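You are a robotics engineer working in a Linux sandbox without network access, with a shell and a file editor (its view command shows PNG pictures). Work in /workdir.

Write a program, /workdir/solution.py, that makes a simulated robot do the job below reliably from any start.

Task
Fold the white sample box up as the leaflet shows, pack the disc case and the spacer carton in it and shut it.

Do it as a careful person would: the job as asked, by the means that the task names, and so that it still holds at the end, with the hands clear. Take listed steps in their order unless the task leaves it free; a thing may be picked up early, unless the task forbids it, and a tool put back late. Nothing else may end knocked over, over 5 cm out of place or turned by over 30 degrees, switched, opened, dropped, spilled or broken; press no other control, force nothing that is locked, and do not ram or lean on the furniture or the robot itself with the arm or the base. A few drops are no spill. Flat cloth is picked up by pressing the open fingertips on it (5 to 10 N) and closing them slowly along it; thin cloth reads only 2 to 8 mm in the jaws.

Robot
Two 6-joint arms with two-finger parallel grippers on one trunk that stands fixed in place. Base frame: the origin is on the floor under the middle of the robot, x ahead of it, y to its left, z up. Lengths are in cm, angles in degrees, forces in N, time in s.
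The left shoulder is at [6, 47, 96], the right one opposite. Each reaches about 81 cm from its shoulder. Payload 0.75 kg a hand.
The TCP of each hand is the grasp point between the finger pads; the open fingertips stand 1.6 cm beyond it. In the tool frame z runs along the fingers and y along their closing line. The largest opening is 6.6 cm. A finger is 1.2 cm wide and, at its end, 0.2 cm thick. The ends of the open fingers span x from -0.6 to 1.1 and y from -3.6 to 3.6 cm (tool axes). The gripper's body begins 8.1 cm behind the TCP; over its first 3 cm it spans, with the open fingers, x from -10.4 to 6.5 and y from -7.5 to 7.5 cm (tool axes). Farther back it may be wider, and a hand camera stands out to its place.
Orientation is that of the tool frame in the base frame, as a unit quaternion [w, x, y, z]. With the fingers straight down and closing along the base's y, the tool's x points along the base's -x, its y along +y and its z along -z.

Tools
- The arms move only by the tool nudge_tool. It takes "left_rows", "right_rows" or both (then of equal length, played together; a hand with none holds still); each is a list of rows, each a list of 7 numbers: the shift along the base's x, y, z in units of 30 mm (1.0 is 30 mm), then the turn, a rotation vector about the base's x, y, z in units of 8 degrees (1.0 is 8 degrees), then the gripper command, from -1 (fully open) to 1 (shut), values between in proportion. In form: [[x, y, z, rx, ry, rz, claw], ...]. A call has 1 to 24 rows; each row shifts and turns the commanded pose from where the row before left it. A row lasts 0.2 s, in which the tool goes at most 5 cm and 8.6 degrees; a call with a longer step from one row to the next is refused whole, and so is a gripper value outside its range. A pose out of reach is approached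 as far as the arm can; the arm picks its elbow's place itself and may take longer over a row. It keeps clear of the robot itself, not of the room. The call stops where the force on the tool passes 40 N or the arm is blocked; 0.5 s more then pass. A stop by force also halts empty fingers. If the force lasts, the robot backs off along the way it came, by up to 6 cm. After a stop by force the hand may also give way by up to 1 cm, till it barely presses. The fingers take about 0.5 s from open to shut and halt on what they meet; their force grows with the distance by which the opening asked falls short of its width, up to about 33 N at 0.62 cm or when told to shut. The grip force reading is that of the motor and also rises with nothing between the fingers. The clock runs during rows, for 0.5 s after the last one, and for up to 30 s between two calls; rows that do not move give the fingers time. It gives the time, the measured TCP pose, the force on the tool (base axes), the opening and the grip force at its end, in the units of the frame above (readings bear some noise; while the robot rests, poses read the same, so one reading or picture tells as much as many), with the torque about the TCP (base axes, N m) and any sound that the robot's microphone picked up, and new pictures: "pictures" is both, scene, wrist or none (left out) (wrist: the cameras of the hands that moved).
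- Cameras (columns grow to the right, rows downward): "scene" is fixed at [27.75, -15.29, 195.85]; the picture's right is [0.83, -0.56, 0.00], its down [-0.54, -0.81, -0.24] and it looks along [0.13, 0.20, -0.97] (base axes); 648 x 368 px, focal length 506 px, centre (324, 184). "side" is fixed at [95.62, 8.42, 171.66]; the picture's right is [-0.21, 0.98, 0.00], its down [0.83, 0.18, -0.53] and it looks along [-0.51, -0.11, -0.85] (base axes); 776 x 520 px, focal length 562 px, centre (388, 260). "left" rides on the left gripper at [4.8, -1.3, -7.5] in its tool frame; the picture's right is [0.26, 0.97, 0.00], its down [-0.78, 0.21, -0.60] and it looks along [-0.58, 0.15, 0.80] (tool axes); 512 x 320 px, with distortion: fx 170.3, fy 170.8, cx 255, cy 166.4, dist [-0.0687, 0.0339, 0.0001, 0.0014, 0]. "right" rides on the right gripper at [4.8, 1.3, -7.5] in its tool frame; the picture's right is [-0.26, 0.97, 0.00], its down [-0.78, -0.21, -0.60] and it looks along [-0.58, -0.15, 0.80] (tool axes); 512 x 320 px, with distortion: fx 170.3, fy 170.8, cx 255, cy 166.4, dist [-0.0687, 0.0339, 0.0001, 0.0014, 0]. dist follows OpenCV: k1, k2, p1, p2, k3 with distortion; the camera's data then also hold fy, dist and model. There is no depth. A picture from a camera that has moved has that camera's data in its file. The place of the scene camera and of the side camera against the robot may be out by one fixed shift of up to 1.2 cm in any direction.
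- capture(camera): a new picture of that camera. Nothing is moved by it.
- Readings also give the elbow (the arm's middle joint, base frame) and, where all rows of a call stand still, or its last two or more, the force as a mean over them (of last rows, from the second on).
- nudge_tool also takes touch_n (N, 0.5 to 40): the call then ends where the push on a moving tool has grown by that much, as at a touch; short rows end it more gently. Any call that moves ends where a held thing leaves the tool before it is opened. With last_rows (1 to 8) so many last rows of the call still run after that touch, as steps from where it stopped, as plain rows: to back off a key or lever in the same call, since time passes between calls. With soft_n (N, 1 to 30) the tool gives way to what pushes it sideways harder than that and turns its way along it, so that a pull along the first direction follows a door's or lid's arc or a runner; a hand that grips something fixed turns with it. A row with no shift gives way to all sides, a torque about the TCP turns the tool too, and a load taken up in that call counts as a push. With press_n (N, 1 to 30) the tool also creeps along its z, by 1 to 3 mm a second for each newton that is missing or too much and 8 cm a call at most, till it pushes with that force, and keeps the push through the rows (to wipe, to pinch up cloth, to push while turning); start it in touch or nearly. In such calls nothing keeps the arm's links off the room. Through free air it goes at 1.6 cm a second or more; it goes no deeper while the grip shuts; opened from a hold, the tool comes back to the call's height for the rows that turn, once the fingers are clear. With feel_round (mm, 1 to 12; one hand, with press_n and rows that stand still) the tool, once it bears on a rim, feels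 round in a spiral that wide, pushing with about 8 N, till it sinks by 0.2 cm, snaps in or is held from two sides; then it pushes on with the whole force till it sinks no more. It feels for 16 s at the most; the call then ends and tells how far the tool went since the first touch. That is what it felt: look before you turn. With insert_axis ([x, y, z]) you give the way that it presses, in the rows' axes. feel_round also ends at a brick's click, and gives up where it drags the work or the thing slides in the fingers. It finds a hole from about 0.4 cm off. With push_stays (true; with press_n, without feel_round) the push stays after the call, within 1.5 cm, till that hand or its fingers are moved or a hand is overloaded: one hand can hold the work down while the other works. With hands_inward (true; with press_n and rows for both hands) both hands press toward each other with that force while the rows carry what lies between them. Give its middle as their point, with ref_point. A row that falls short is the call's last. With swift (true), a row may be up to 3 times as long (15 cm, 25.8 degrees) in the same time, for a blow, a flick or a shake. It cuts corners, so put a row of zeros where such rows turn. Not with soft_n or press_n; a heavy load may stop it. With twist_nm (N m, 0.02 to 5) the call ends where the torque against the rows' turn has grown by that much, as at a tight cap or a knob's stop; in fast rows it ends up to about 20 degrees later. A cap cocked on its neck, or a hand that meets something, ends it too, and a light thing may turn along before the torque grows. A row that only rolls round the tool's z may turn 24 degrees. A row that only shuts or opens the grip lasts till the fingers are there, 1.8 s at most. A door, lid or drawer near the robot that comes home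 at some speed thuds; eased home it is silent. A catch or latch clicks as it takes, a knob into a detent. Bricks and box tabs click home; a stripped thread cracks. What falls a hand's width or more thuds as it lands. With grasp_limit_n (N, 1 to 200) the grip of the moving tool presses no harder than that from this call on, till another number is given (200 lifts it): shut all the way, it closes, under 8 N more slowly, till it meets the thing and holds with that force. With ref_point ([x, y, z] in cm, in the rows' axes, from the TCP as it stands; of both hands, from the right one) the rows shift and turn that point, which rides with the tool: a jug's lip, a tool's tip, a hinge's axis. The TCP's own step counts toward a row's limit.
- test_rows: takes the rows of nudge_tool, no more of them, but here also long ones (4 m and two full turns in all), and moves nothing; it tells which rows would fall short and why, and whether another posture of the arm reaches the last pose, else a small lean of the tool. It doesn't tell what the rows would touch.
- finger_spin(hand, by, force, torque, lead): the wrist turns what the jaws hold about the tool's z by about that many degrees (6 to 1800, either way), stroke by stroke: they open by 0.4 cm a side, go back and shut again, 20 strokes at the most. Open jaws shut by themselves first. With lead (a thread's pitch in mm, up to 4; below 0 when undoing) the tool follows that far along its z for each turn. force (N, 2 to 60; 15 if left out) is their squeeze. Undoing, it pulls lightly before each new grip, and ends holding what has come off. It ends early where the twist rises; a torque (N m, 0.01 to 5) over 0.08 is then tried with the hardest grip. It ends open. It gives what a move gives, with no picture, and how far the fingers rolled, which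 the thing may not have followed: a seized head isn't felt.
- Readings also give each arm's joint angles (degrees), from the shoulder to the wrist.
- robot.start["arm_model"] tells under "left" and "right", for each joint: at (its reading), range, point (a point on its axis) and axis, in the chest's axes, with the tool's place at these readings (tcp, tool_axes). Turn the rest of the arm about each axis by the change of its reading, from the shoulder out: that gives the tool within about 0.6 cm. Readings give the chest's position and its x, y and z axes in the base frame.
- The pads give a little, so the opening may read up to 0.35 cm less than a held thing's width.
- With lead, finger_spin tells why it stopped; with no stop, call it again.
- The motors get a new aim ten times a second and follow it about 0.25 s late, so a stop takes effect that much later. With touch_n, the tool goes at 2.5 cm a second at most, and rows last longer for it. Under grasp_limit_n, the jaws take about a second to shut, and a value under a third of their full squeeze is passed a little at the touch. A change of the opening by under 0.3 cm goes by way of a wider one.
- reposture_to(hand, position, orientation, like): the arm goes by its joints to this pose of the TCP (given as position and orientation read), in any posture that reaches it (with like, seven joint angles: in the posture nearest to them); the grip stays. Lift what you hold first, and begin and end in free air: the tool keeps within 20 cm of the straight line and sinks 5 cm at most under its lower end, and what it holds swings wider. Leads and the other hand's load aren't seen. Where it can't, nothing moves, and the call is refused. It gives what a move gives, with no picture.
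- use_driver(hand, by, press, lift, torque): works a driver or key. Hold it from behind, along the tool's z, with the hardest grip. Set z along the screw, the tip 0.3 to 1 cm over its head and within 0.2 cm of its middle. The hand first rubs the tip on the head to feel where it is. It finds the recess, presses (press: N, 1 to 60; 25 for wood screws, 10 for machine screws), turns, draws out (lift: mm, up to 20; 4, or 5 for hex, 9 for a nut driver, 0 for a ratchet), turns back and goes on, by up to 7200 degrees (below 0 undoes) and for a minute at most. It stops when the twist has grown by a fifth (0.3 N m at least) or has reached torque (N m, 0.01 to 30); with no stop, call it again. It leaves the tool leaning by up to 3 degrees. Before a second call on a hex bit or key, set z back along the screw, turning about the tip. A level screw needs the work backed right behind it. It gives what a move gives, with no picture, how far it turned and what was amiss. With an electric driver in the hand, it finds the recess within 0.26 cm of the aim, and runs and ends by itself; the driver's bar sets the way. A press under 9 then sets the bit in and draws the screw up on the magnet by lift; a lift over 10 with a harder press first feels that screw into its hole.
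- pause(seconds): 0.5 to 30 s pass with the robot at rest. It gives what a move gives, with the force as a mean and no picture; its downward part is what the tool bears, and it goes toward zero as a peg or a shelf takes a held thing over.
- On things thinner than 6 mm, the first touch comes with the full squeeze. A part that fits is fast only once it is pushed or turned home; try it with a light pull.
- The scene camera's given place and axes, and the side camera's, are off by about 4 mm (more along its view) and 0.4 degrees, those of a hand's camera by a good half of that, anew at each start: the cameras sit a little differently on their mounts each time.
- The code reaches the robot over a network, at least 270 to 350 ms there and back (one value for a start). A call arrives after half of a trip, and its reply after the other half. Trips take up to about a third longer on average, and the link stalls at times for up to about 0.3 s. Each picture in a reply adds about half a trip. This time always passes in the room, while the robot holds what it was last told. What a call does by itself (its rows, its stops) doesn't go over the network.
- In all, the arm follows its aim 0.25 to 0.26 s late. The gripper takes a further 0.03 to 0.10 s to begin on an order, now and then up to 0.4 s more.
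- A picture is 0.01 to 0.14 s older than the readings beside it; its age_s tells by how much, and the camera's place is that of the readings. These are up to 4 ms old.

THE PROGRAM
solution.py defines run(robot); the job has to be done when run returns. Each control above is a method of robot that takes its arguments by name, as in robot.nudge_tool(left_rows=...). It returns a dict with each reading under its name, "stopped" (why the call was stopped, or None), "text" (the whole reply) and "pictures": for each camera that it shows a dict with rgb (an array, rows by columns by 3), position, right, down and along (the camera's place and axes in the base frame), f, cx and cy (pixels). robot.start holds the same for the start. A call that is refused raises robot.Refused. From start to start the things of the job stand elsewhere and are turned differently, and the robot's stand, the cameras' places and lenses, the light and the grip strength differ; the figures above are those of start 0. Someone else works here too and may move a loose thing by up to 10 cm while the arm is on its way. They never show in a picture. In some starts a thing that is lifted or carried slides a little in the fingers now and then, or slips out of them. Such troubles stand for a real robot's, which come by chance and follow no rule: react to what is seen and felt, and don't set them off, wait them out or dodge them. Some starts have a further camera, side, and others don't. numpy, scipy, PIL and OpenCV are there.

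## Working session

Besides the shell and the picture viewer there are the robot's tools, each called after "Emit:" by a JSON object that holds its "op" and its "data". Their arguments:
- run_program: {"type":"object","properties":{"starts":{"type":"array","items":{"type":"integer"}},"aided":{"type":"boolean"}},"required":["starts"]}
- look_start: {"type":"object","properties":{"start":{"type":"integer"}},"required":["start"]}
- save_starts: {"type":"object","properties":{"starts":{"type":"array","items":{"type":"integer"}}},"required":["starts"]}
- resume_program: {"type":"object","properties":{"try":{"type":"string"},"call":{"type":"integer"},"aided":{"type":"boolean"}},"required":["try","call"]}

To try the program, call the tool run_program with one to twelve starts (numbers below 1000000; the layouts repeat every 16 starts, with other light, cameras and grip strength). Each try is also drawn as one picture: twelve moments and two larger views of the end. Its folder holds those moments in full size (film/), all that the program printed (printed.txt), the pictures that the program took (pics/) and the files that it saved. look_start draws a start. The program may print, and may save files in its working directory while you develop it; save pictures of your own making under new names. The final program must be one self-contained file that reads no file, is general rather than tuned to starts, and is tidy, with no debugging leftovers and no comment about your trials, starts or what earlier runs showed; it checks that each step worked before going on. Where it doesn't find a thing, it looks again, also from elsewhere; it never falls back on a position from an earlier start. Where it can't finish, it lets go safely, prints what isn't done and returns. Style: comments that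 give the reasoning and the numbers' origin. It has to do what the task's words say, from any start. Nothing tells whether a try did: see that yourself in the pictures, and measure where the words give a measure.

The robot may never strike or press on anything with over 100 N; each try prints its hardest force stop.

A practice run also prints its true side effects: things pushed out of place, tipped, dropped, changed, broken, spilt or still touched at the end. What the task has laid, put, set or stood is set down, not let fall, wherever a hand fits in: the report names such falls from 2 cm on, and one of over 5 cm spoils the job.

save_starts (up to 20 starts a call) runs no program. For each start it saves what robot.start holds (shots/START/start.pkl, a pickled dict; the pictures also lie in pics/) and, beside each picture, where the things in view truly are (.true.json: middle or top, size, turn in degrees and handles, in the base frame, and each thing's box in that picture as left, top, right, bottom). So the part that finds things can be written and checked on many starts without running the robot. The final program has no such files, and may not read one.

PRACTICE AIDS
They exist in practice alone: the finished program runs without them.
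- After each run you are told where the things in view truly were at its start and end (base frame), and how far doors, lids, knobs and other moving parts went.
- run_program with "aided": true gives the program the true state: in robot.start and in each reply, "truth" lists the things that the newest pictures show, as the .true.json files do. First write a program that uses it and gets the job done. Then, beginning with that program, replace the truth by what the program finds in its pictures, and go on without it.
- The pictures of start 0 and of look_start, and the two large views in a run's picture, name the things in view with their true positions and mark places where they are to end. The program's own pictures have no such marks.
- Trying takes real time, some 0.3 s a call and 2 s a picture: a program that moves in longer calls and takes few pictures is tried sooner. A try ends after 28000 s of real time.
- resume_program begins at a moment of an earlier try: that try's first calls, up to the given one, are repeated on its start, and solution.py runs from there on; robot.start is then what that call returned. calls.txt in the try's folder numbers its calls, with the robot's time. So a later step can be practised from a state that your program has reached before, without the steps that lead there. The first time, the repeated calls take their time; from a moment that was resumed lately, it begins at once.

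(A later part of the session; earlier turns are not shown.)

```bash
cd /workdir; cat src/e_rig.py src/f_plan.py; cat dev/devlib.py dev/e_full.py
```

```text
# ---------------------------------------------------------------- moving

class Rig:
    """Both arms, the cameras and the tracker."""

    def __init__(self, robot):
        self.robot = robot
        self.arms = {hand: Arm(hand, robot.start) for hand in HANDS}
        self.tracker = Tracker(self.arms)
        self.reply = robot.start
        self.clicks = 0

    def call(self, control, **arguments):
        self.reply = reply = getattr(self.robot, control)(**arguments)
        self.clicks += sum(line.count("click") for line in reply["text"].splitlines() if line.startswith("heard"))
        for hand, arm in self.arms.items():
            arm.read(reply)
            self.tracker.age(hand)

    def resend(self, hand):
        """Gives a hand its aim anew. Rows are relative, and a stop puts the aims of both hands
        back to where the hands then are, which is known only to about a centimetre."""
        arm = self.arms[hand]
        p, R = arm.aim[:2]
        x, y, z, w = Rotation.from_matrix(R).as_quat().tolist()
        try:
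            self.call("reposture_to", hand=hand, position=(p - R @ TIP).tolist(), orientation=[w, x, y, z],
                      like=np.insert(np.degrees(arm.q), 2, 0).tolist())
            arm.knows = "aim" if not self.reply["stopped"] else "nothing"
        except self.robot.Refused:      # too near the other arm; rows can still lead away from there
            if arm.knows == "nothing":
                arm.aim, arm.knows = arm.fk(arm.q)[:2], "roughly"

    def aims(self, hand, way, step=2.0):
        """Aims along waypoints (place, axes, opening, load); None keeps a value as it is."""
        arm, aims = self.arms[hand], []
        for point in way:
            now = (*arm.target(), arm.opening, arm.load)
            p, R, opening, load = (b if a is None else a for a, b in zip([*point] + [None] * 4, now))
            spin = rotvec(R @ now[1].T)
            n = int(max(np.linalg.norm(p - now[0]) / step, np.degrees(np.linalg.norm(spin)) / min(7, 3.5 * step))) + 1
            for s in np.arange(1, n + 1) / n:
                q, _, spare = arm.ik(now[0] + s * (p - now[0]), turn(s * spin) @ now[1])
                q = arm.goal + (q - arm.error - arm.goal + np.pi) % (2 * np.pi) - np.pi
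                if spare < 0:
                    raise Stopped("a pose is out of the %s arm's reach" % hand)
                aims.append(arm.lead_to(q, now[2] + s * (opening - now[2]), now[3] + s * (load - now[3])))
        return aims + arm.lead_to_rest()

    def play(self, hand, aims, **options):
        """Sends aims as rows. Fingers that fold a flap touch and leave it as if they had lost a
        held thing; that stop is passed over unless the hand is carrying something."""
        arm = self.arms[hand]
        while aims:
            for each in HANDS:
                if self.arms[each].knows != "aim":
                    self.resend(each)
            legs = [rows_between(*pair) for pair in zip([arm.aim] + aims, aims[:24])]
            ends = np.cumsum([len(leg) for leg in legs])
            n = np.searchsorted(ends, 24, "right")
            self.call("nudge_tool", **{hand + "_rows": sum(legs[:n], [])}, **options)
            stop = self.reply["stopped"]
            if stop:
                for each in HANDS:
                    self.arms[each].knows = "nothing"
                if len(arm.held) or "left the tool" not in stop:
                    arm.stay()
                    raise Stopped(stop)
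                row = re.search(r"row (\d+)", stop)
                n = np.clip(np.searchsorted(ends, int(row[1]) if row else 24) + 1, 1, n)
            if "out of reach" in self.reply["text"]:
                arm.knows = "nothing"
            arm.aim, aims = aims[n - 1], aims[n:]
            if len(arm.held) and not arm.grips():
                arm.stay()
                raise Stopped("the %s hand has lost what it held" % hand)

    def move(self, hand, *way, step=2.0, **options):
        self.play(hand, self.aims(hand, way, step), **options)

    def withdraw(self, hand, opening=None):
        """Opens a hand a little and lifts it by 7 cm from wherever it has stopped."""
        arm = self.arms[hand]
        p, R = arm.pose()
        arm.opening = arm.gap
        self.move(hand, (p + 0.3 * EZ, R, min(OPEN, arm.gap + 1) if opening is None else opening, 0 * EZ), (), (p + 7 * EZ,))

    def settle(self, hand, p=None, R=None, within=0.13):
        """Brings a hand in free air to rest at its target."""
        arm = self.arms[hand]
        p0, R0 = arm.target()
        p, R = p0 if p is None else p, R0 if R is None else R
        if np.linalg.norm(p - p0) > 0.02 or np.linalg.norm(R - R0) > 0.002:
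            self.move(hand, (p, R))
        for _ in range(3):
            if np.linalg.norm(arm.pose()[0] - p) < within:
                break
            arm.learn()
            arm.goal = arm.q.copy()
            self.move(hand, (p, R))

    def picture(self, camera):
        view = View(camera, self.robot.capture(camera=camera)["pictures"][camera])
        self.tracker.hide(view)
        return view

    def look(self, camera):
        view = self.picture(camera)
        if camera in HANDS and self.arms[camera].gap > OPEN - 0.05 and not self.arms[camera].load.any():
            self.tracker.find_fingers(view)
        self.fit = self.tracker.update(view)
        return view


# ---------------------------------------------------------------- planning

def between(a, b):
    """The least clearance between two arms, each given as the centres of its balls. The robot
    itself keeps 1.7 cm more round a forearm, as test_rows tells."""
    radii = RADII + 1.7 * (np.arange(len(RADII)) >= IS_BODY.stop)
    distance = np.linalg.norm(a[..., :, None, :] - b[..., None, :, :], axis=-1)
    return (distance - radii[:, None] - radii).min((-1, -2))


class Solid:
    """A convex obstacle, as the planes (normal, offset) that bound it in its own frame."""

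    def __init__(self, planes, centre=np.zeros(3), axes=np.eye(3)):
        planes = np.array(planes, float)
        planes /= np.linalg.norm(planes[:, :3], axis=1)[:, None]
        self.normals = planes[:, :3] @ axes.T
        self.offsets = planes[:, 3] + self.normals @ centre

    @classmethod
    def block(cls, size, centre, axes=np.eye(3)):
        return cls([(*(s * e), half) for e, half in zip(np.eye(3), vec(*size) / 2) for s in (1, -1)], centre, axes)

    def distance(self, points):
        return (points @ self.normals.T - self.offsets).max(-1)


# The robot's own platform, which carries the arms, and the column under it.
TRUNK = {"platform": Solid.block((60, 140, 8), vec(-10, 0, 88)), "column": Solid.block((22, 22, 84), vec(0, 0, 42))}


class Role:
    """The ways in which one hand could do its part of a step.

    Each way is a cost, its settings, and the poses (place, axes, opening) that it passes in the
    box frame. Ways on which the gripper would meet the table or a standing panel are dropped.
    beside tells for a helping hand which poses of the other hand and of its own may coincide. A
    hand that presses down, on the flat blank or at its last pose, needs the table under it.
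    """

    def __init__(self, ways, angles, beside=np.s_[::2, -1:], hands=HANDS, presses=False):
        self.beside, self.hands = beside, hands
        p, R, gap = (np.array([[pose[i] for pose in poses] for _, _, poses in ways]) for i in range(3))
        balls, walls = hand_balls(p, R, gap), standing(angles)[::2]
        body, radii = balls[:, :, IS_BODY], RADII[IS_BODY]
        keep = np.flatnonzero((body[..., 2] - radii).min((1, 2)) > 0.6)
        keep = [i for i in keep if not len(walls) or (cdist(body[i].reshape(-1, 3), walls).min(1)
                                                      .reshape(-1, len(radii)) > radii + 0.3).all()]
        self.p, self.R, self.balls = p[keep], R[keep], balls[keep]
        self.pressed = self.p[..., 2] < 0.5
        self.pressed[:, -1] |= presses
        self.cost = np.array([ways[i][0] for i in keep], float)
        self.settings = [ways[i][1] for i in keep]


class Planner(Rig):
    """Chooses hands and postures, and takes the hands there without meeting anything."""

    def __init__(self, robot):
        super().__init__(robot)
        self.solids = dict(TRUNK)
        self.table = None       # the part of its top that has been seen, as a Solid

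    def clearance(self, balls, radii=RADII, ignore=()):
        return np.min([(solid.distance(balls) - radii).min(-1) for name, solid in self.solids.items() if name not in ignore], 0)

    def options(self, hand, role, box, least, ignore):
        """The ways that this hand can take with the box at that place: index, cost and balls."""
        arm, (B, c) = self.arms[hand], box
        q, elbow, reach = arm.ik(role.p @ B.T + c, B @ role.R)
        q = q - arm.error
        # The aim of a pressing shoulder leads by 0.05 radians; a straight wrist is singular.
        low, high = np.maximum(arm.limits[:, 0] + 0.12, [-9, -9, -9, -9, 0.3, -9]), arm.limits[:, 1] - [0.12, 0.05, 0.12, 0.12, 0.12, 0.12]
        # What is to spare, in cm.
        spare = np.minimum(reach - 0.7, (np.minimum(q - low, high - q) * [12, 24, 12, 12, 12, 12]).min(-1)).min(-1)
        index = np.flatnonzero((hand in role.hands) & (spare > least) & (np.abs(np.diff(q, axis=1)).max((1, 2), initial=0) < 2))
        balls = arm_balls(role.balls[index] @ B.T + c, elbow[index])
        spare = np.minimum(spare[index], self.clearance(balls, ignore=ignore).min(-1, initial=99) - 0.8)
        over = -self.table.distance(balls[:, :, [0, 3]]).min(-1)
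        spare = np.minimum(spare, np.where(role.pressed[index], over, 99).min(-1, initial=99))
        cost = role.cost[index] + 3 * np.exp(-spare / 2) + 0.2 * np.abs(q[index, :, 3]).mean(1)
        order = [i for i in np.argsort(cost) if spare[i] > least]
        return index[order], cost[order], balls[order]

    def plan(self, roles, box=None, least=0.0, ignore=()):
        """The cheapest (hand, settings) for each role, or None. One hand takes the first role. The
        other one takes the rest, and keeps still at each one's last pose while the first works."""
        box, found = box or self.tracker.box(), []
        for worker, helper in (HANDS, HANDS[::-1]):
            index, cost, balls = self.options(worker, roles[0], box, least, ignore)
            helps = [self.options(helper, role, box, least, ignore) for role in roles[1:] if len(index)]
            for i in range(min(len(index), 12 if helps else 1) if all(len(h[0]) for h in helps) else 0):
                total, chosen = cost[i], [(worker, roles[0].settings[index[i]])]
                for role, (index2, cost2, balls2) in zip(roles[1:], helps):
                    apart = between(balls[i, role.beside[0], None], balls2[:60, None, role.beside[1]]).min((1, 2))
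                    costs = np.where(apart > 1.5, cost2[:60] + 3 * np.exp(1 - apart / 2), np.inf)
                    total += costs.min()
                    chosen.append((helper, role.settings[index2[costs.argmin()]]))
                if total < np.inf:
                    found.append((total, chosen))
        return min(found, key=lambda f: f[0])[1] if found else None

    def world(self, p=None, R=None, opening=None, load=None):
        """A waypoint given in the box frame, in the base frame."""
        B, c = self.tracker.box()
        return (None if p is None else c + B @ p, None if R is None else B @ R, opening, None if load is None else B @ load)

    def local(self, hand):
        B, c = self.tracker.box()
        p, R = self.arms[hand].pose()
        return (p - c) @ B, B.T @ R

    def go(self, hand, *way, **options):
        self.move(hand, *(self.world(*point) for point in way), **options)

    def room(self, hand, route):
        """Along a route of postures, the clearance from solids, other arm, table and box."""
        arm, other = self.arms[hand], self.arms[HANDS[hand == "left"]]
        p, R = arm.links(route + arm.error)[:2]
        balls = arm.balls(route)
        points = np.concatenate([balls, p[:, None] + arm.held @ R.transpose(0, 2, 1)], 1)
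        radii = np.r_[RADII, np.zeros(len(arm.held))]
        B, c = self.tracker.box()
        walls = cdist(((points - c) @ B).reshape(-1, 3), self.walls).min(1, initial=99).reshape(points.shape[:2])
        return np.array([self.clearance(points, radii), between(balls, other.balls(other.q)) - 1.5,
                         (points[..., 2] - radii).min(1) - TABLE - 1.5, (walls - radii).min(1)])

    def travel(self, hand, p, R, opening=None):
        """Goes to a pose by the joints. Routes by way of two more postures are tried, shortest
        first, for one that passes everything by 2.5 cm, or near its ends by as much as they do."""
        arm = self.arms[hand]
        goal, _, reach = arm.ik(p, R)
        if reach < 0:
            raise Stopped("a pose is out of the %s arm's reach" % hand)
        first, goal = arm.goal, goal - arm.error
        self.walls = standing(self.tracker.angles())[::2]
        ends = self.room(hand, np.array([first, goal])) - 0.4
        rng = self.tracker.rng
        lifts = [(0, 0), (0.06, 0), (0.12, 0), (0.25, 0), (0.45, 0.2), (0.7, 0.4), (0.5, 0.7), (1, 0.8)]
        detours = [np.tile(vec(0, -lift, tuck, 0, 0, 0), (2, 1)) for lift, tuck in lifts]
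        detours += [size * (vec(0, -0.6, 0.3, 0, 0, 0) + vec(0.4, 0.3, 0.4, 0.3, 0.3, 0) * rng.standard_normal((2, 6)))
                    for size in np.linspace(0.2, 1.2, 250)]
        least = np.inf
        for detour in detours:
            corners = [first, first + detour[0], goal + detour[1], goal]
            route = np.vstack([np.linspace(a, b, int(np.abs(b - a).max() / 0.09) + 2)[1:]
                               for a, b in zip(corners, corners[1:]) if np.abs(b - a).max() > 0] or [goal])
            beyond = np.maximum(arm.limits[:, 0] - route, route - arm.limits[:, 1]).max()
            wanted = np.minimum(*(ends[:, [i]] + 5 * np.abs(route - q).max(1) for i, q in enumerate((first, goal)))).clip(None, 2.5)
            lack = (wanted - self.room(hand, route)).max(1).clip(0).sum() + 50 * max(0, beyond)
            if lack < least:
                least, best = lack, route
            if not lack:
                break
        if least > 3:
            raise Failed("the %s hand finds no free way" % hand)
        self.lack = least
        opening = arm.opening if opening is None else opening
        self.play(hand, [arm.lead_to(q, opening, np.zeros(3)) for q in best] + arm.lead_to_rest())

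    def park(self, *hands):
        """High beside its own shoulder, a hand is out of the cameras' and the other hand's way."""
        for hand in hands:
            arm = self.arms[hand]
            p = arm.shoulder + vec(21, -8 * np.sign(arm.shoulder[1]), 9)
            if np.linalg.norm(arm.pose()[0] - p) > 3:
                self.travel(hand, p, DOWN, OPEN)

# ================================================================ development only
import pickle, base64, zlib, time
np.set_printoptions(precision=2,suppress=True,linewidth=220)
TN={'front wall':'front','wall top':'top','inner wall':'inner','back wall':'back','lid flap':'tuck','left lid wing':'left wing','right lid wing':'right wing'}
def short(n):
    n=n.replace('white sample box','box').replace('box ',''); return TN.get(n,n)
class Spy:
    """Wraps the robot: keeps truth, counts calls, logs."""
    def __init__(s,robot):
        s.robot=robot; s.start=robot.start; s.Refused=robot.Refused; s.T={}; s.n=0; s.L=[]; s.rig=None; s.note(robot.start)
    def note(s,r):
        for t in r.get('truth') or []: s.T[short(t['name'])]=t
    def __getattr__(s,name):
        f=getattr(s.robot,name)
        def g(**kw):
            r=f(**kw); s.n+=1; s.note(r)
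            if name!='capture':
                extra=[x for x in r['text'].split('\n') if not x.startswith(('left_','right_','chest','t:','stops so far','right joints','left joints'))]
                if extra: print('   #%d'%s.n,' | '.join(extra)[:260])
                if s.rig: s.L.append(dict(n=s.n,name=name,r={k:v for k,v in r.items() if k not in('pictures','text','truth')},hands=[h for h in HANDS if h+'_rows' in kw or kw.get('hand')==h],
                    arms={h:dict(aim=a.aim,goal=a.goal,heading=a.heading,load=a.load,error=a.error) for h,a in s.rig.arms.items()}))
            return r
        return g
    def dump(s): pickle.dump((s.start.get('arm_model'),s.L),open('log.pkl','wb'))
    def angles(s): return {k:t['now'] for k,t in s.T.items() if 'now' in t}
def fmt(d,lim=0.7): return ' '.join('%s=%.0f'%(''.join(w[0] for w in k.split()).upper() if ' ' in k else k,v) for k,v in d.items() if abs(v)>lim)
def W(g,*p):
    B,c=g.tracker.box(); return c+B@vec(*p)
def inbox(g,p):
    B,c=g.tracker.box(); return (p-c)@B
def rep(g,h,tag=''):
    a=g.arms[h]; B,c=g.tracker.box(); p,R=a.pose(); T=g.robot.T.get('box')
    print('#%d'%g.robot.n,tag,h[0],'tip',inbox(g,p),'miss',(p-a.target()[0])@B,'F',(a.force@B).round(1),'gap',a.gap,g.reply[h+'_grip_force'],fmt(g.robot.angles()),T and (T['centre'][:2],T['yaw'],T['tilt']))
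def truth_angles(g,sd=1.):
    for k,v in g.robot.angles().items():
        if k in HINGES: g.tracker.expect(k,v,sd if abs(v)>.5 else .2)
def truth_box(g):
    T=g.robot.T['box']; g.tracker.x[:4]=[*T['centre'][:2],74,np.radians(T['yaw'])]
def draw(g,view,name):
    im=view.rgb[...,::-1].astype('u1'); im=cv2.resize(im,None,fx=2,fy=2,interpolation=cv2.INTER_CUBIC); uv,found,_=g.tracker.last
    for u,f in zip(uv,found): cv2.circle(im,(int(u[0]*2+1),int(u[1]*2+1)),1,(0,200,0) if f else (0,0,255),-1)
    cv2.imwrite(name+'.jpg',im)
def begin(robot,cls=None):
    spy=Spy(robot); cls=cls or Rig
    if 'STATE' in globals() and robot.start['t']>0:
        d,spy.n,T=dec(pickle.loads(zlib.decompress(base64.b64decode(STATE))),{}); g=cls.__new__(cls); g.__dict__.update(d); g.robot=spy; spy.T={**T,**spy.T}; g.resumed=True; g.carried=None; g.__dict__.setdefault('set',{}); g.__dict__.setdefault('clicks',0); g.roles=make_roles(); [(a.__dict__.setdefault('knows','aim' if a.__dict__.get('sure',True) else 'nothing'),a.__dict__.setdefault('held',np.zeros((0,3)))) for a in g.arms.values()]
    else: g=cls(spy); g.resumed=False
    spy.rig=g; return g
def save(g,name,quiet=False):
    r=g.robot; d={k:v for k,v in g.__dict__.items() if k not in('robot','roles','carried')}; d['reply']={k:v for k,v in d['reply'].items() if k not in('pictures','truth')}
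    open('state_%s.pkl'%name,'wb').write(dumps((d,r.n,r.T))); quiet or print('STATE',name,'call',r.n)
def enc(o,memo):
    if type(o).__name__ in('Arm','Tracker','Item','Solid') :
        if id(o) not in memo: memo[id(o)]=m={'__cls__':type(o).__name__}; m.update({k:enc(v,memo) for k,v in o.__dict__.items()})
        return memo[id(o)]
    if isinstance(o,dict): return {k:enc(v,memo) for k,v in o.items()}
    if isinstance(o,(list,tuple)): return type(o)(enc(v,memo) for v in o)
    return o
def dec(o,memo):
    if isinstance(o,dict) and '__cls__' in o:
        if id(o) not in memo:
            c=globals()[o['__cls__']]; memo[id(o)]=m=c.__new__(c); m.__dict__.update({k:dec(v,memo) for k,v in o.items() if k!='__cls__'})
        return memo[id(o)]
    if isinstance(o,dict): return {k:dec(v,memo) for k,v in o.items()}
    if isinstance(o,(list,tuple)): return type(o)(dec(v,memo) for v in o)
    return o
def dumps(o): return pickle.dumps(enc(o,{}))
_look=Rig.look
def look(g,camera,*a,**k):
    arm=g.arms.get(camera); p0=arm and inbox(g,arm.pose()[0]); T=g.tracker
    v=_look(g,camera,*a,**k); draw(g,v,'v%03d%s'%(g.robot.n,camera[0]))
    if g.__dict__.get('quiet'): pass
    elif arm: print('   look#%d'%g.robot.n,camera[0],'%.2f %d'%g.fit,'moved',inbox(g,arm.pose()[0])-p0)
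    else: print('   look#%d'%g.robot.n,camera,'%.2f %d'%g.fit,T.x[:3],np.degrees(T.x[3]).round(1))
    return v
Rig.look=look
_perform=Job.perform
def perform(g,step):
    save(g,step.replace(' ','_'),True); n=g.robot.n; print('==== #%d'%n,step); _perform(g,step); DONE.append('%s %d'%(''.join(w[0] for w in step.split()) if ' ' in step else step,g.robot.n-n))
Job.perform=perform
_reloc=Folder.relocate
def reloc(g,steps):
    _reloc(g,steps); DONE.append('[%.0f,%.0f,%.0f]'%(*g.tracker.x[:2],np.degrees(g.tracker.x[3])))
Folder.relocate=reloc
_rec=Job.recover
def rec(g,step):
    DONE.append('STOP@%d'%g.robot.n); _rec(g,step)
Job.recover=rec
DONE=[]
LIMIT=1700
class Enough(Exception): pass
_call=Rig.call
def call(g,*a,**k):
    if g.robot.n>LIMIT: raise Enough('limit')
    return _call(g,*a,**k)
Rig.call=call
def run(robot):
    g=None
    try:
        g=setup(robot,Job); g.work()
    except (Failed,Enough) as e: print('FAILED #%d'%g.robot.n if g else 'FAILED',e)
    except Exception:
        import traceback; print(traceback.format_exc()[-190:])
        print(traceback.format_exc()); print(traceback.format_exc()[-190:])
    finally:
        builtins.print(' '.join(DONE)); flush(1)
```

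```bash
cd /workdir; cat src/h_find.py
```

```text
# ---------------------------------------------------------------- finding the things

def tints(view):
    """Maps of a picture, 1 where it is clearly so: wood, white board (wood: -1), blue, yellow."""
    smooth = cv2.GaussianBlur(view.rgb, (0, 0), 0.6)
    r, g, b = np.moveaxis(smooth / smooth[view.blue >= np.percentile(view.blue, 98)].mean(0), -1, 0)
    warm = (r - b) / (r + b + 0.2)      # the table's top has 0.25 to 0.35, a beige floor 0.12
    wood = ((warm - 0.13) / 0.07).clip(0, 1)
    return {"wood": wood, "white": (1 - wood) * ((b - 0.42) / 0.15).clip(0, 1) * (view.dark == 0) - wood,
            "blue": ((b - r) / (r + b + 0.4) / 0.1 - 0.35).clip(0, 1),
            "yellow": ((2 * g - r - b) / (r + g + b + 0.5) / 0.07 - 0.3).clip(0, 1)}


def places_round(middle, reach, step):
    steps = np.arange(-reach, reach + step / 2, step)
    return np.stack(np.meshgrid(middle[0] + steps, middle[1] + steps, TABLE), -1).reshape(-1, 3)


def matches(view, image, rim, ring, places, yaws, step):
    """Places on the table and yaws at which the points rim lie on the most of an image and the
    points ring on the least, best first, each with the difference of the two means."""
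    points, weights = np.vstack([rim, ring]), np.r_[np.ones(len(rim)) / len(rim), -np.ones(len(ring)) / len(ring)]

    def scores(places, yaws, order):
        grids = (view.pixels(places[:, None] + points @ rot(EZ, yaw).T) for yaw in yaws)
        return np.array([view.sample(image, uv, order) * view.shows(uv, 0) @ weights for uv in grids])

    coarse = scores(places, yaws, 0)
    while True:
        j, i = np.unravel_index(coarse.argmax(), coarse.shape)
        c, yaw = places[i], yaws[j]
        coarse[np.ix_(np.abs(wrap(yaws - yaw)) < 30, np.linalg.norm(places - c, axis=1) < 4 * step)] = -2
        for part in (2, 4, 8):
            near, turns = places_round(c, 3 * step / part, step / part), yaw + (yaws[1] - yaws[0]) / part * np.arange(-3, 4)
            fine = scores(near, turns, 1)
            j, i = np.unravel_index(fine.argmax(), fine.shape)
            c, yaw = near[i], turns[j]
        yield c, yaw, fine.max()


def border(half, spacing):
    """Points along a rectangle round the origin."""
    x, y = (np.linspace(-h, h, int(2 * h / spacing) + 2) for h in half[:2])
    return np.array([(a, b, 0) for a in x for b in y[[0, -1]]] + [(a, b, 0) for a in x[[0, -1]] for b in y[1:-1]])


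class Item:
    """A block to be packed: its size, its colour, its spot on the box's floor, its axes and middle."""

    def __init__(self, name, size, tint, spot):
        self.name, self.size, self.tint, self.spot = name, vec(*size), tint, vec(0, spot, CARD)
        self.R, self.c = np.eye(3), None

    def corners(self):
        return (np.mgrid[-1:2:2, -1:2:2, -1:2:2].reshape(3, -1).T * self.size / 2) @ self.R.T + self.c

    def yaw(self):
        return np.degrees(np.arctan2(self.R[1, 0], self.R[0, 0]))

    def ground(self):
        """Level axes along it, and the point under its middle."""
        return rot(EZ, self.yaw()), self.c - self.size[2] / 2 * EZ

    def attach(self, arm):
        p, R = arm.pose()
        self.in_hand, arm.held = (R.T @ self.R, (self.c - p) @ R), (self.corners() - p) @ R

    def follow(self, arm):
        p, R = arm.pose()
        self.R, self.c = R @ self.in_hand[0], p + R @ self.in_hand[1]

    def spot_in(self, view, places, step):
        """Finds it lying flat by the coloured rim of its top."""
        top = self.size[2] * EZ
        image = cv2.dilate(tints(view)[self.tint], np.ones((2, 2)))
        c, yaw, score = next(matches(view, image, border(self.size / 2 - 0.3, 1.2) + top, border(self.size / 2 + 1.8, 2) + top,
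                                     places, np.arange(0, 180, 8), step))
        self.score = score
        if score > 0.33:
            self.R, self.c = rot(EZ, yaw), c + top / 2
        return score > 0.33

    def silhouette(self, eye):
        """Points along its outline as seen from eye, and the outline's direction at each."""
        side = (eye - self.c) @ self.R
        rows = []
        for k, i, j in ((0, 1, 2), (1, 2, 0), (2, 0, 1)):
            for a in (1, -1):
                for b in (1, -1):
                    if (a * side[i] > self.size[i] / 2) != (b * side[j] > self.size[j] / 2):
                        e = self.R.T * self.size[:, None] / 2
                        rows += [(self.c + a * e[i] + b * e[j] + s * e[k], self.R[:, k])
                                 for s in np.linspace(-0.85, 0.85, int(self.size[k] / 0.4))]
        return np.array(rows).transpose(1, 0, 2)

    def fit(self, view, spread):
        """Fits its outline to a close picture; spread is how far it may be off, in cm along and in
        radians about the base's axes. Returns the share of the outline that was found."""
        image, start, z = cv2.GaussianBlur(tints(view)[self.tint], (0, 0), 0.8), (self.R, self.c), np.zeros(6)
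        for radius in (24, 18, 12, 8, 5, 3, 2.5):
            X, along = self.silhouette(view.p)
            uv = view.pixels(X)
            normal = (view.pixels(X + 0.05 * along) - uv)[:, ::-1] * [1, -1]
            normal *= (np.sign(((uv - view.pixels(self.c)) * normal).sum(1)) / (np.linalg.norm(normal, axis=1) + 1e-9))[:, None]
            offsets = np.arange(-radius, radius + 0.1, 0.5)
            grid = uv[:, None] + normal[:, None] * offsets[:, None]
            clear = view.shows(grid, 5) & (view.sample(view.dark, grid + 4 * normal[:, None], 0) == 0)
            slope = -np.gradient(view.sample(image, grid), 0.5, axis=1) * clear
            miss, found = offsets[(slope * np.exp(-0.3 * (offsets / radius) ** 2)).argmax(1)], slope.max(1) > 0.1
            g = np.stack([((view.pixels(X + 0.01 * e) - uv) * normal).sum(1) / 0.01 for e in np.eye(3)], 1)
            A, step = np.hstack([g, cross(X - self.c, g)]) * spread, np.zeros(6)
            for _ in range(5):
                weight = 0.2 * found / (1 + ((miss - A @ step) / (radius / 3)) ** 2)
                step = np.linalg.solve(A.T @ (A * weight[:, None]) + np.eye(6), A.T @ (weight * miss) - z)
            z = z + step
            self.R, self.c = turn((z * spread)[3:]) @ start[0], start[1] + (z * spread)[:3]
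        found &= np.abs(miss - A @ step) < 1.5
        share = found.sum() / max(30, clear[:, len(offsets) // 2].sum())
        self.last = uv, found, z
        if share < 0.5:
            self.R, self.c = start
        return share


def make_items():
    """Side by side across the box, they leave room for the fingers, the wings and the tuck."""
    return [Item("disc case", (12.8, 5.4, 2.3), "blue", 3.5), Item("spacer carton", (11.5, 5.0, 2.2), "yellow", -3.0)]


class Finder(Planner):
    """Finds the table, the box, the leaflet and the items."""

    def __init__(self, robot):
        super().__init__(robot)
        self.items = make_items()
        self.loose = list(self.items)       # those that are not yet packed
        self.leaflet_score = 0

    def on_table(self, step, beyond):
        places = places_round((50, 5), 65, step)
        return places[self.table.distance(places) < beyond]

    def spot_table(self, view):
        """The top is what the wood spans. Where something light lies beyond an edge, a wall stands."""
        places, maps = places_round((50, 5), 75, 0.5), tints(view)
        uv = view.pixels(places)
        wood = ((view.sample(maps["wood"], uv) > 0.6) & view.shows(uv)).reshape(301, 301).astype(np.uint8)
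        _, labels, stats, _ = cv2.connectedComponentsWithStats(cv2.morphologyEx(wood, cv2.MORPH_OPEN, np.ones((5, 5))))
        seen = places[(labels.ravel() > 0) & (stats[labels.ravel(), 4] > 400), :2]      # patches of over 100 cm^2
        if len(seen) < 4000:
            return False
        corners = cv2.approxPolyDP(cv2.convexHull(seen.astype(np.float32)), 0.8, True)[:, 0]
        corners, planes = np.c_[corners, np.full(len(corners), TABLE)], []
        for i, (a, b) in enumerate(zip(corners, np.roll(corners, -1, 0))):
            out = unit(cross(b - a, EZ))
            if out[0] > -0.95 or a[0] > 23:     # else it only passes out of sight, under the platform
                planes.append((*out, out @ a))
            wall, uv = Solid([(*-out, -out @ a)]), view.pixels(np.linspace(a, b, 20) + 8 * out)
            if ((view.sample(maps["white"], uv) > 0.5) & view.shows(uv)).mean() > 0.5 and np.linalg.norm(b - a) > 20:
                if min(wall.distance(arm.shoulder) for arm in self.arms.values()) > 8:
                    self.solids["wall %d" % i] = wall
        self.table = Solid(planes)
        return True

    def spot_box(self, view, places, yaws):
        """Finds the box, folded as it is believed to be, by its white shape against the wood."""
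        tracker = self.tracker
        (B, c), before = tracker.box(), (tracker.x, tracker.P)
        eye = (view.p - c) @ B
        grid = np.mgrid[-24:25:2, -28:45:2, 0:1][..., 0].transpose(1, 2, 0).astype(float)
        shape = (first_hit(fold(tracker.angles()), eye, grid.reshape(-1, 3))[0] >= 0).reshape(grid.shape[:2])
        found = matches(view, tints(view)["white"], grid[shape & ~binary_erosion(shape)],
                        grid[binary_dilation(shape) & ~shape], places, yaws, 2)
        most, best = 0, before
        for _, (c, yaw, _) in zip(range(8), found):
            tracker.x, tracker.P = (a.copy() for a in before)
            tracker.put(rot(EZ, yaw), c)
            tracker.disturb(1.5, 4)
            share, count = tracker.update(view)
            if share > 0.7 and count > 80 and share * count > most:
                most, best = share * count, (tracker.x, tracker.P)
            if share > 0.85 and count > 150:
                break
        tracker.x, tracker.P = best
        tracker.publish()
        return most > 0

    def spot_leaflet(self, view):
        """The leaflet is a sheet of 42 by 29.7 cm that leans back to a height of 26.5 cm. Its upper
        part may stand against a white wall, so only the wood round its lower part counts. Seen
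        whole, it scores 2."""
        def sheet(points):
            return np.array([(x, -9.65 + 0.45 * up, 0.89 * max(up, 0)) for x, up in points])

        across = np.linspace(-19, 19, 9)
        rim = sheet([(x, up) for x in across for up in (1.5, 12, 24)] + [(x, up) for x in (-20.5, -19.5, 19.5, 20.5) for up in (4, 9, 15)])
        ring = sheet([(x, -3) for x in across] + [(x, up) for x in (-22.5, -21.5, 21.5, 22.5) for up in (1, 5, 9)])
        places = self.on_table(2, 6)
        places = places[cdist(places, marks(self.tracker.placed())[0][::5]).min(1) > 9]
        c, yaw, score = next(matches(view, tints(view)["white"], rim, ring, places, np.arange(0, 360, 6), 2))
        if score > max(1.25, self.leaflet_score):
            self.leaflet_score = score
            self.leaflet = c, yaw
            self.solids["leaflet"] = Solid([(1, 0, 0, 20.4), (-1, 0, 0, 20.4), (0, 1, 0, 10), (0, -0.89, 0.45, 9.2), (0, 0, 1, 27)],
                                           c, rot(EZ, yaw))
        return self.leaflet_score > 1.4

    def spot_item(self, view, item):
        found = item.spot_in(view, self.on_table(1, 2), 1)
        if found:
            self.solids[item.name] = Solid.block(item.size, item.c, item.R)
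        return found

    def views(self):
        """Pictures of the table, for as long as something is looked for: from the fixed cameras,
        again with the arms out of their way, and from the hands' cameras."""
        fixed = [camera for camera in ("scene", "side") if camera in self.robot.start["pictures"]]
        yield from map(self.picture, fixed)
        if not any(len(arm.held) or arm.load.any() for arm in self.arms.values()):
            self.park(*HANDS)
            yield from map(self.picture, fixed)
            for hand, arm in self.arms.items():
                for x, y in ((22, 10), (30, 40), (42, 20)):
                    self.travel(hand, arm.shoulder + vec(x, -y * np.sign(arm.shoulder[1]), 9), DOWN, OPEN)
                    yield self.picture(hand)
                    yield self.picture("scene")
                self.park(hand)

    def seek(self, name, spot):
        if not any(map(spot, self.views())):
            raise Failed("the %s is not to be seen" % name)

    def seek_item(self, item):
        self.seek(item.name, lambda view: self.spot_item(view, item))

    def locate(self, hand, item):
        """Fits an item that lies flat to a picture from a hand's camera."""
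        view, before = self.picture(hand), item.c
        spread = np.r_[1, 1, 0.3, np.radians((1, 1, 4))]
        share = item.fit(view, spread)
        if share < 0.6:
            if not item.spot_in(view, places_round(before, 14, 1), 1) or item.fit(view, spread) < 0.6:
                item.c = before
                raise Stopped("the %s is not where it was" % item.name)
        self.note("located %.2f" % share, hand, np.linalg.norm(item.c - before))
        self.solids[item.name] = Solid.block(item.size, item.c, item.R)
        if np.linalg.norm(item.c - before) > 3:
            raise Stopped("the %s has moved" % item.name)

    def spot_box_nearby(self, view):
        yaws = np.degrees(self.tracker.x[3]) + np.arange(-48, 49, 6)
        return self.spot_box(view, places_round(self.tracker.box()[1], 14, 2), yaws)

    def watch(self, hand):
        """A look at the box with a hand's camera. If that fits badly, the scene camera tells
        whether the box is still where it was."""
        view = self.look(hand)
        share, (B, c) = self.fit[0], self.tracker.box()
        if share < 0.7:
            scene = self.look("scene")
            if self.fit[0] < 0.75 and not self.spot_box_nearby(scene) and not share:
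                raise Stopped("the box is not where it was")
            if np.linalg.norm(self.tracker.box()[1] - c) + 15 * np.linalg.norm(rotvec(B.T @ self.tracker.box()[0])) > 2.5:
                raise Stopped("the box has moved")
        return view

    def calibrate(self, hand, count=5):
        """Looks at the blank in postures that differ widely, which tells the joints' zero errors."""
        arm, rng = self.arms[hand], self.tracker.rng
        poses = [(rng.uniform((-9, -16, 6), (9, 22, 10)), rot(EZ, rng.uniform(-180, 180)) @ DOWN @ rot(EY, rng.uniform(5, 35)))
                 for _ in range(1500)]
        role = Role([(0, pose, [(*pose, OPEN)]) for pose in poses], {})
        seen = [arm.q * [1, 1, 1, 0, 1, 0]]
        for _ in range(count):
            index = self.options(hand, role, self.tracker.box(), 1.5, ())[0]
            if not len(index):
                break
            B, c = self.tracker.box()
            q = arm.ik(role.p[index, 0] @ B.T + c, B @ role.R[index, 0])[0]
            pick = cdist(q * [3, 3, 3, 1, 1, 0.5], np.array(seen) * [3, 3, 3, 1, 1, 0.5]).min(1).argmax() if len(seen) > 1 else 0
            seen.append(q[pick])
            self.travel(hand, *self.world(*role.settings[index[pick]])[:2], OPEN)
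            with suppress(Stopped):
                self.watch(hand)
        self.park(hand)

    def survey(self):
        """Until the leaflet is found, the hands stay above its height."""
        self.solids["leaflet"] = Solid([(0, 0, 1, TABLE + 27)])
        self.park(*HANDS)
        self.seek("table", self.spot_table)
        self.seek("box", lambda view: self.spot_box(view, self.on_table(2, 8), np.arange(0, 360, 6)))
        if not any(map(self.spot_leaflet, self.views())) and not self.leaflet_score:
            raise Failed("the leaflet is not to be seen")
        for item in self.items:
            self.seek_item(item)
        for hand in HANDS:
            self.calibrate(hand)
        # The scene camera's place against the arms is known now, and with it that of all it shows.
        view = self.look("scene")
        self.leaflet_score -= 0.15
        self.spot_table(view)
        self.spot_leaflet(view)
        for item in self.items:
            self.spot_item(view, item)
```

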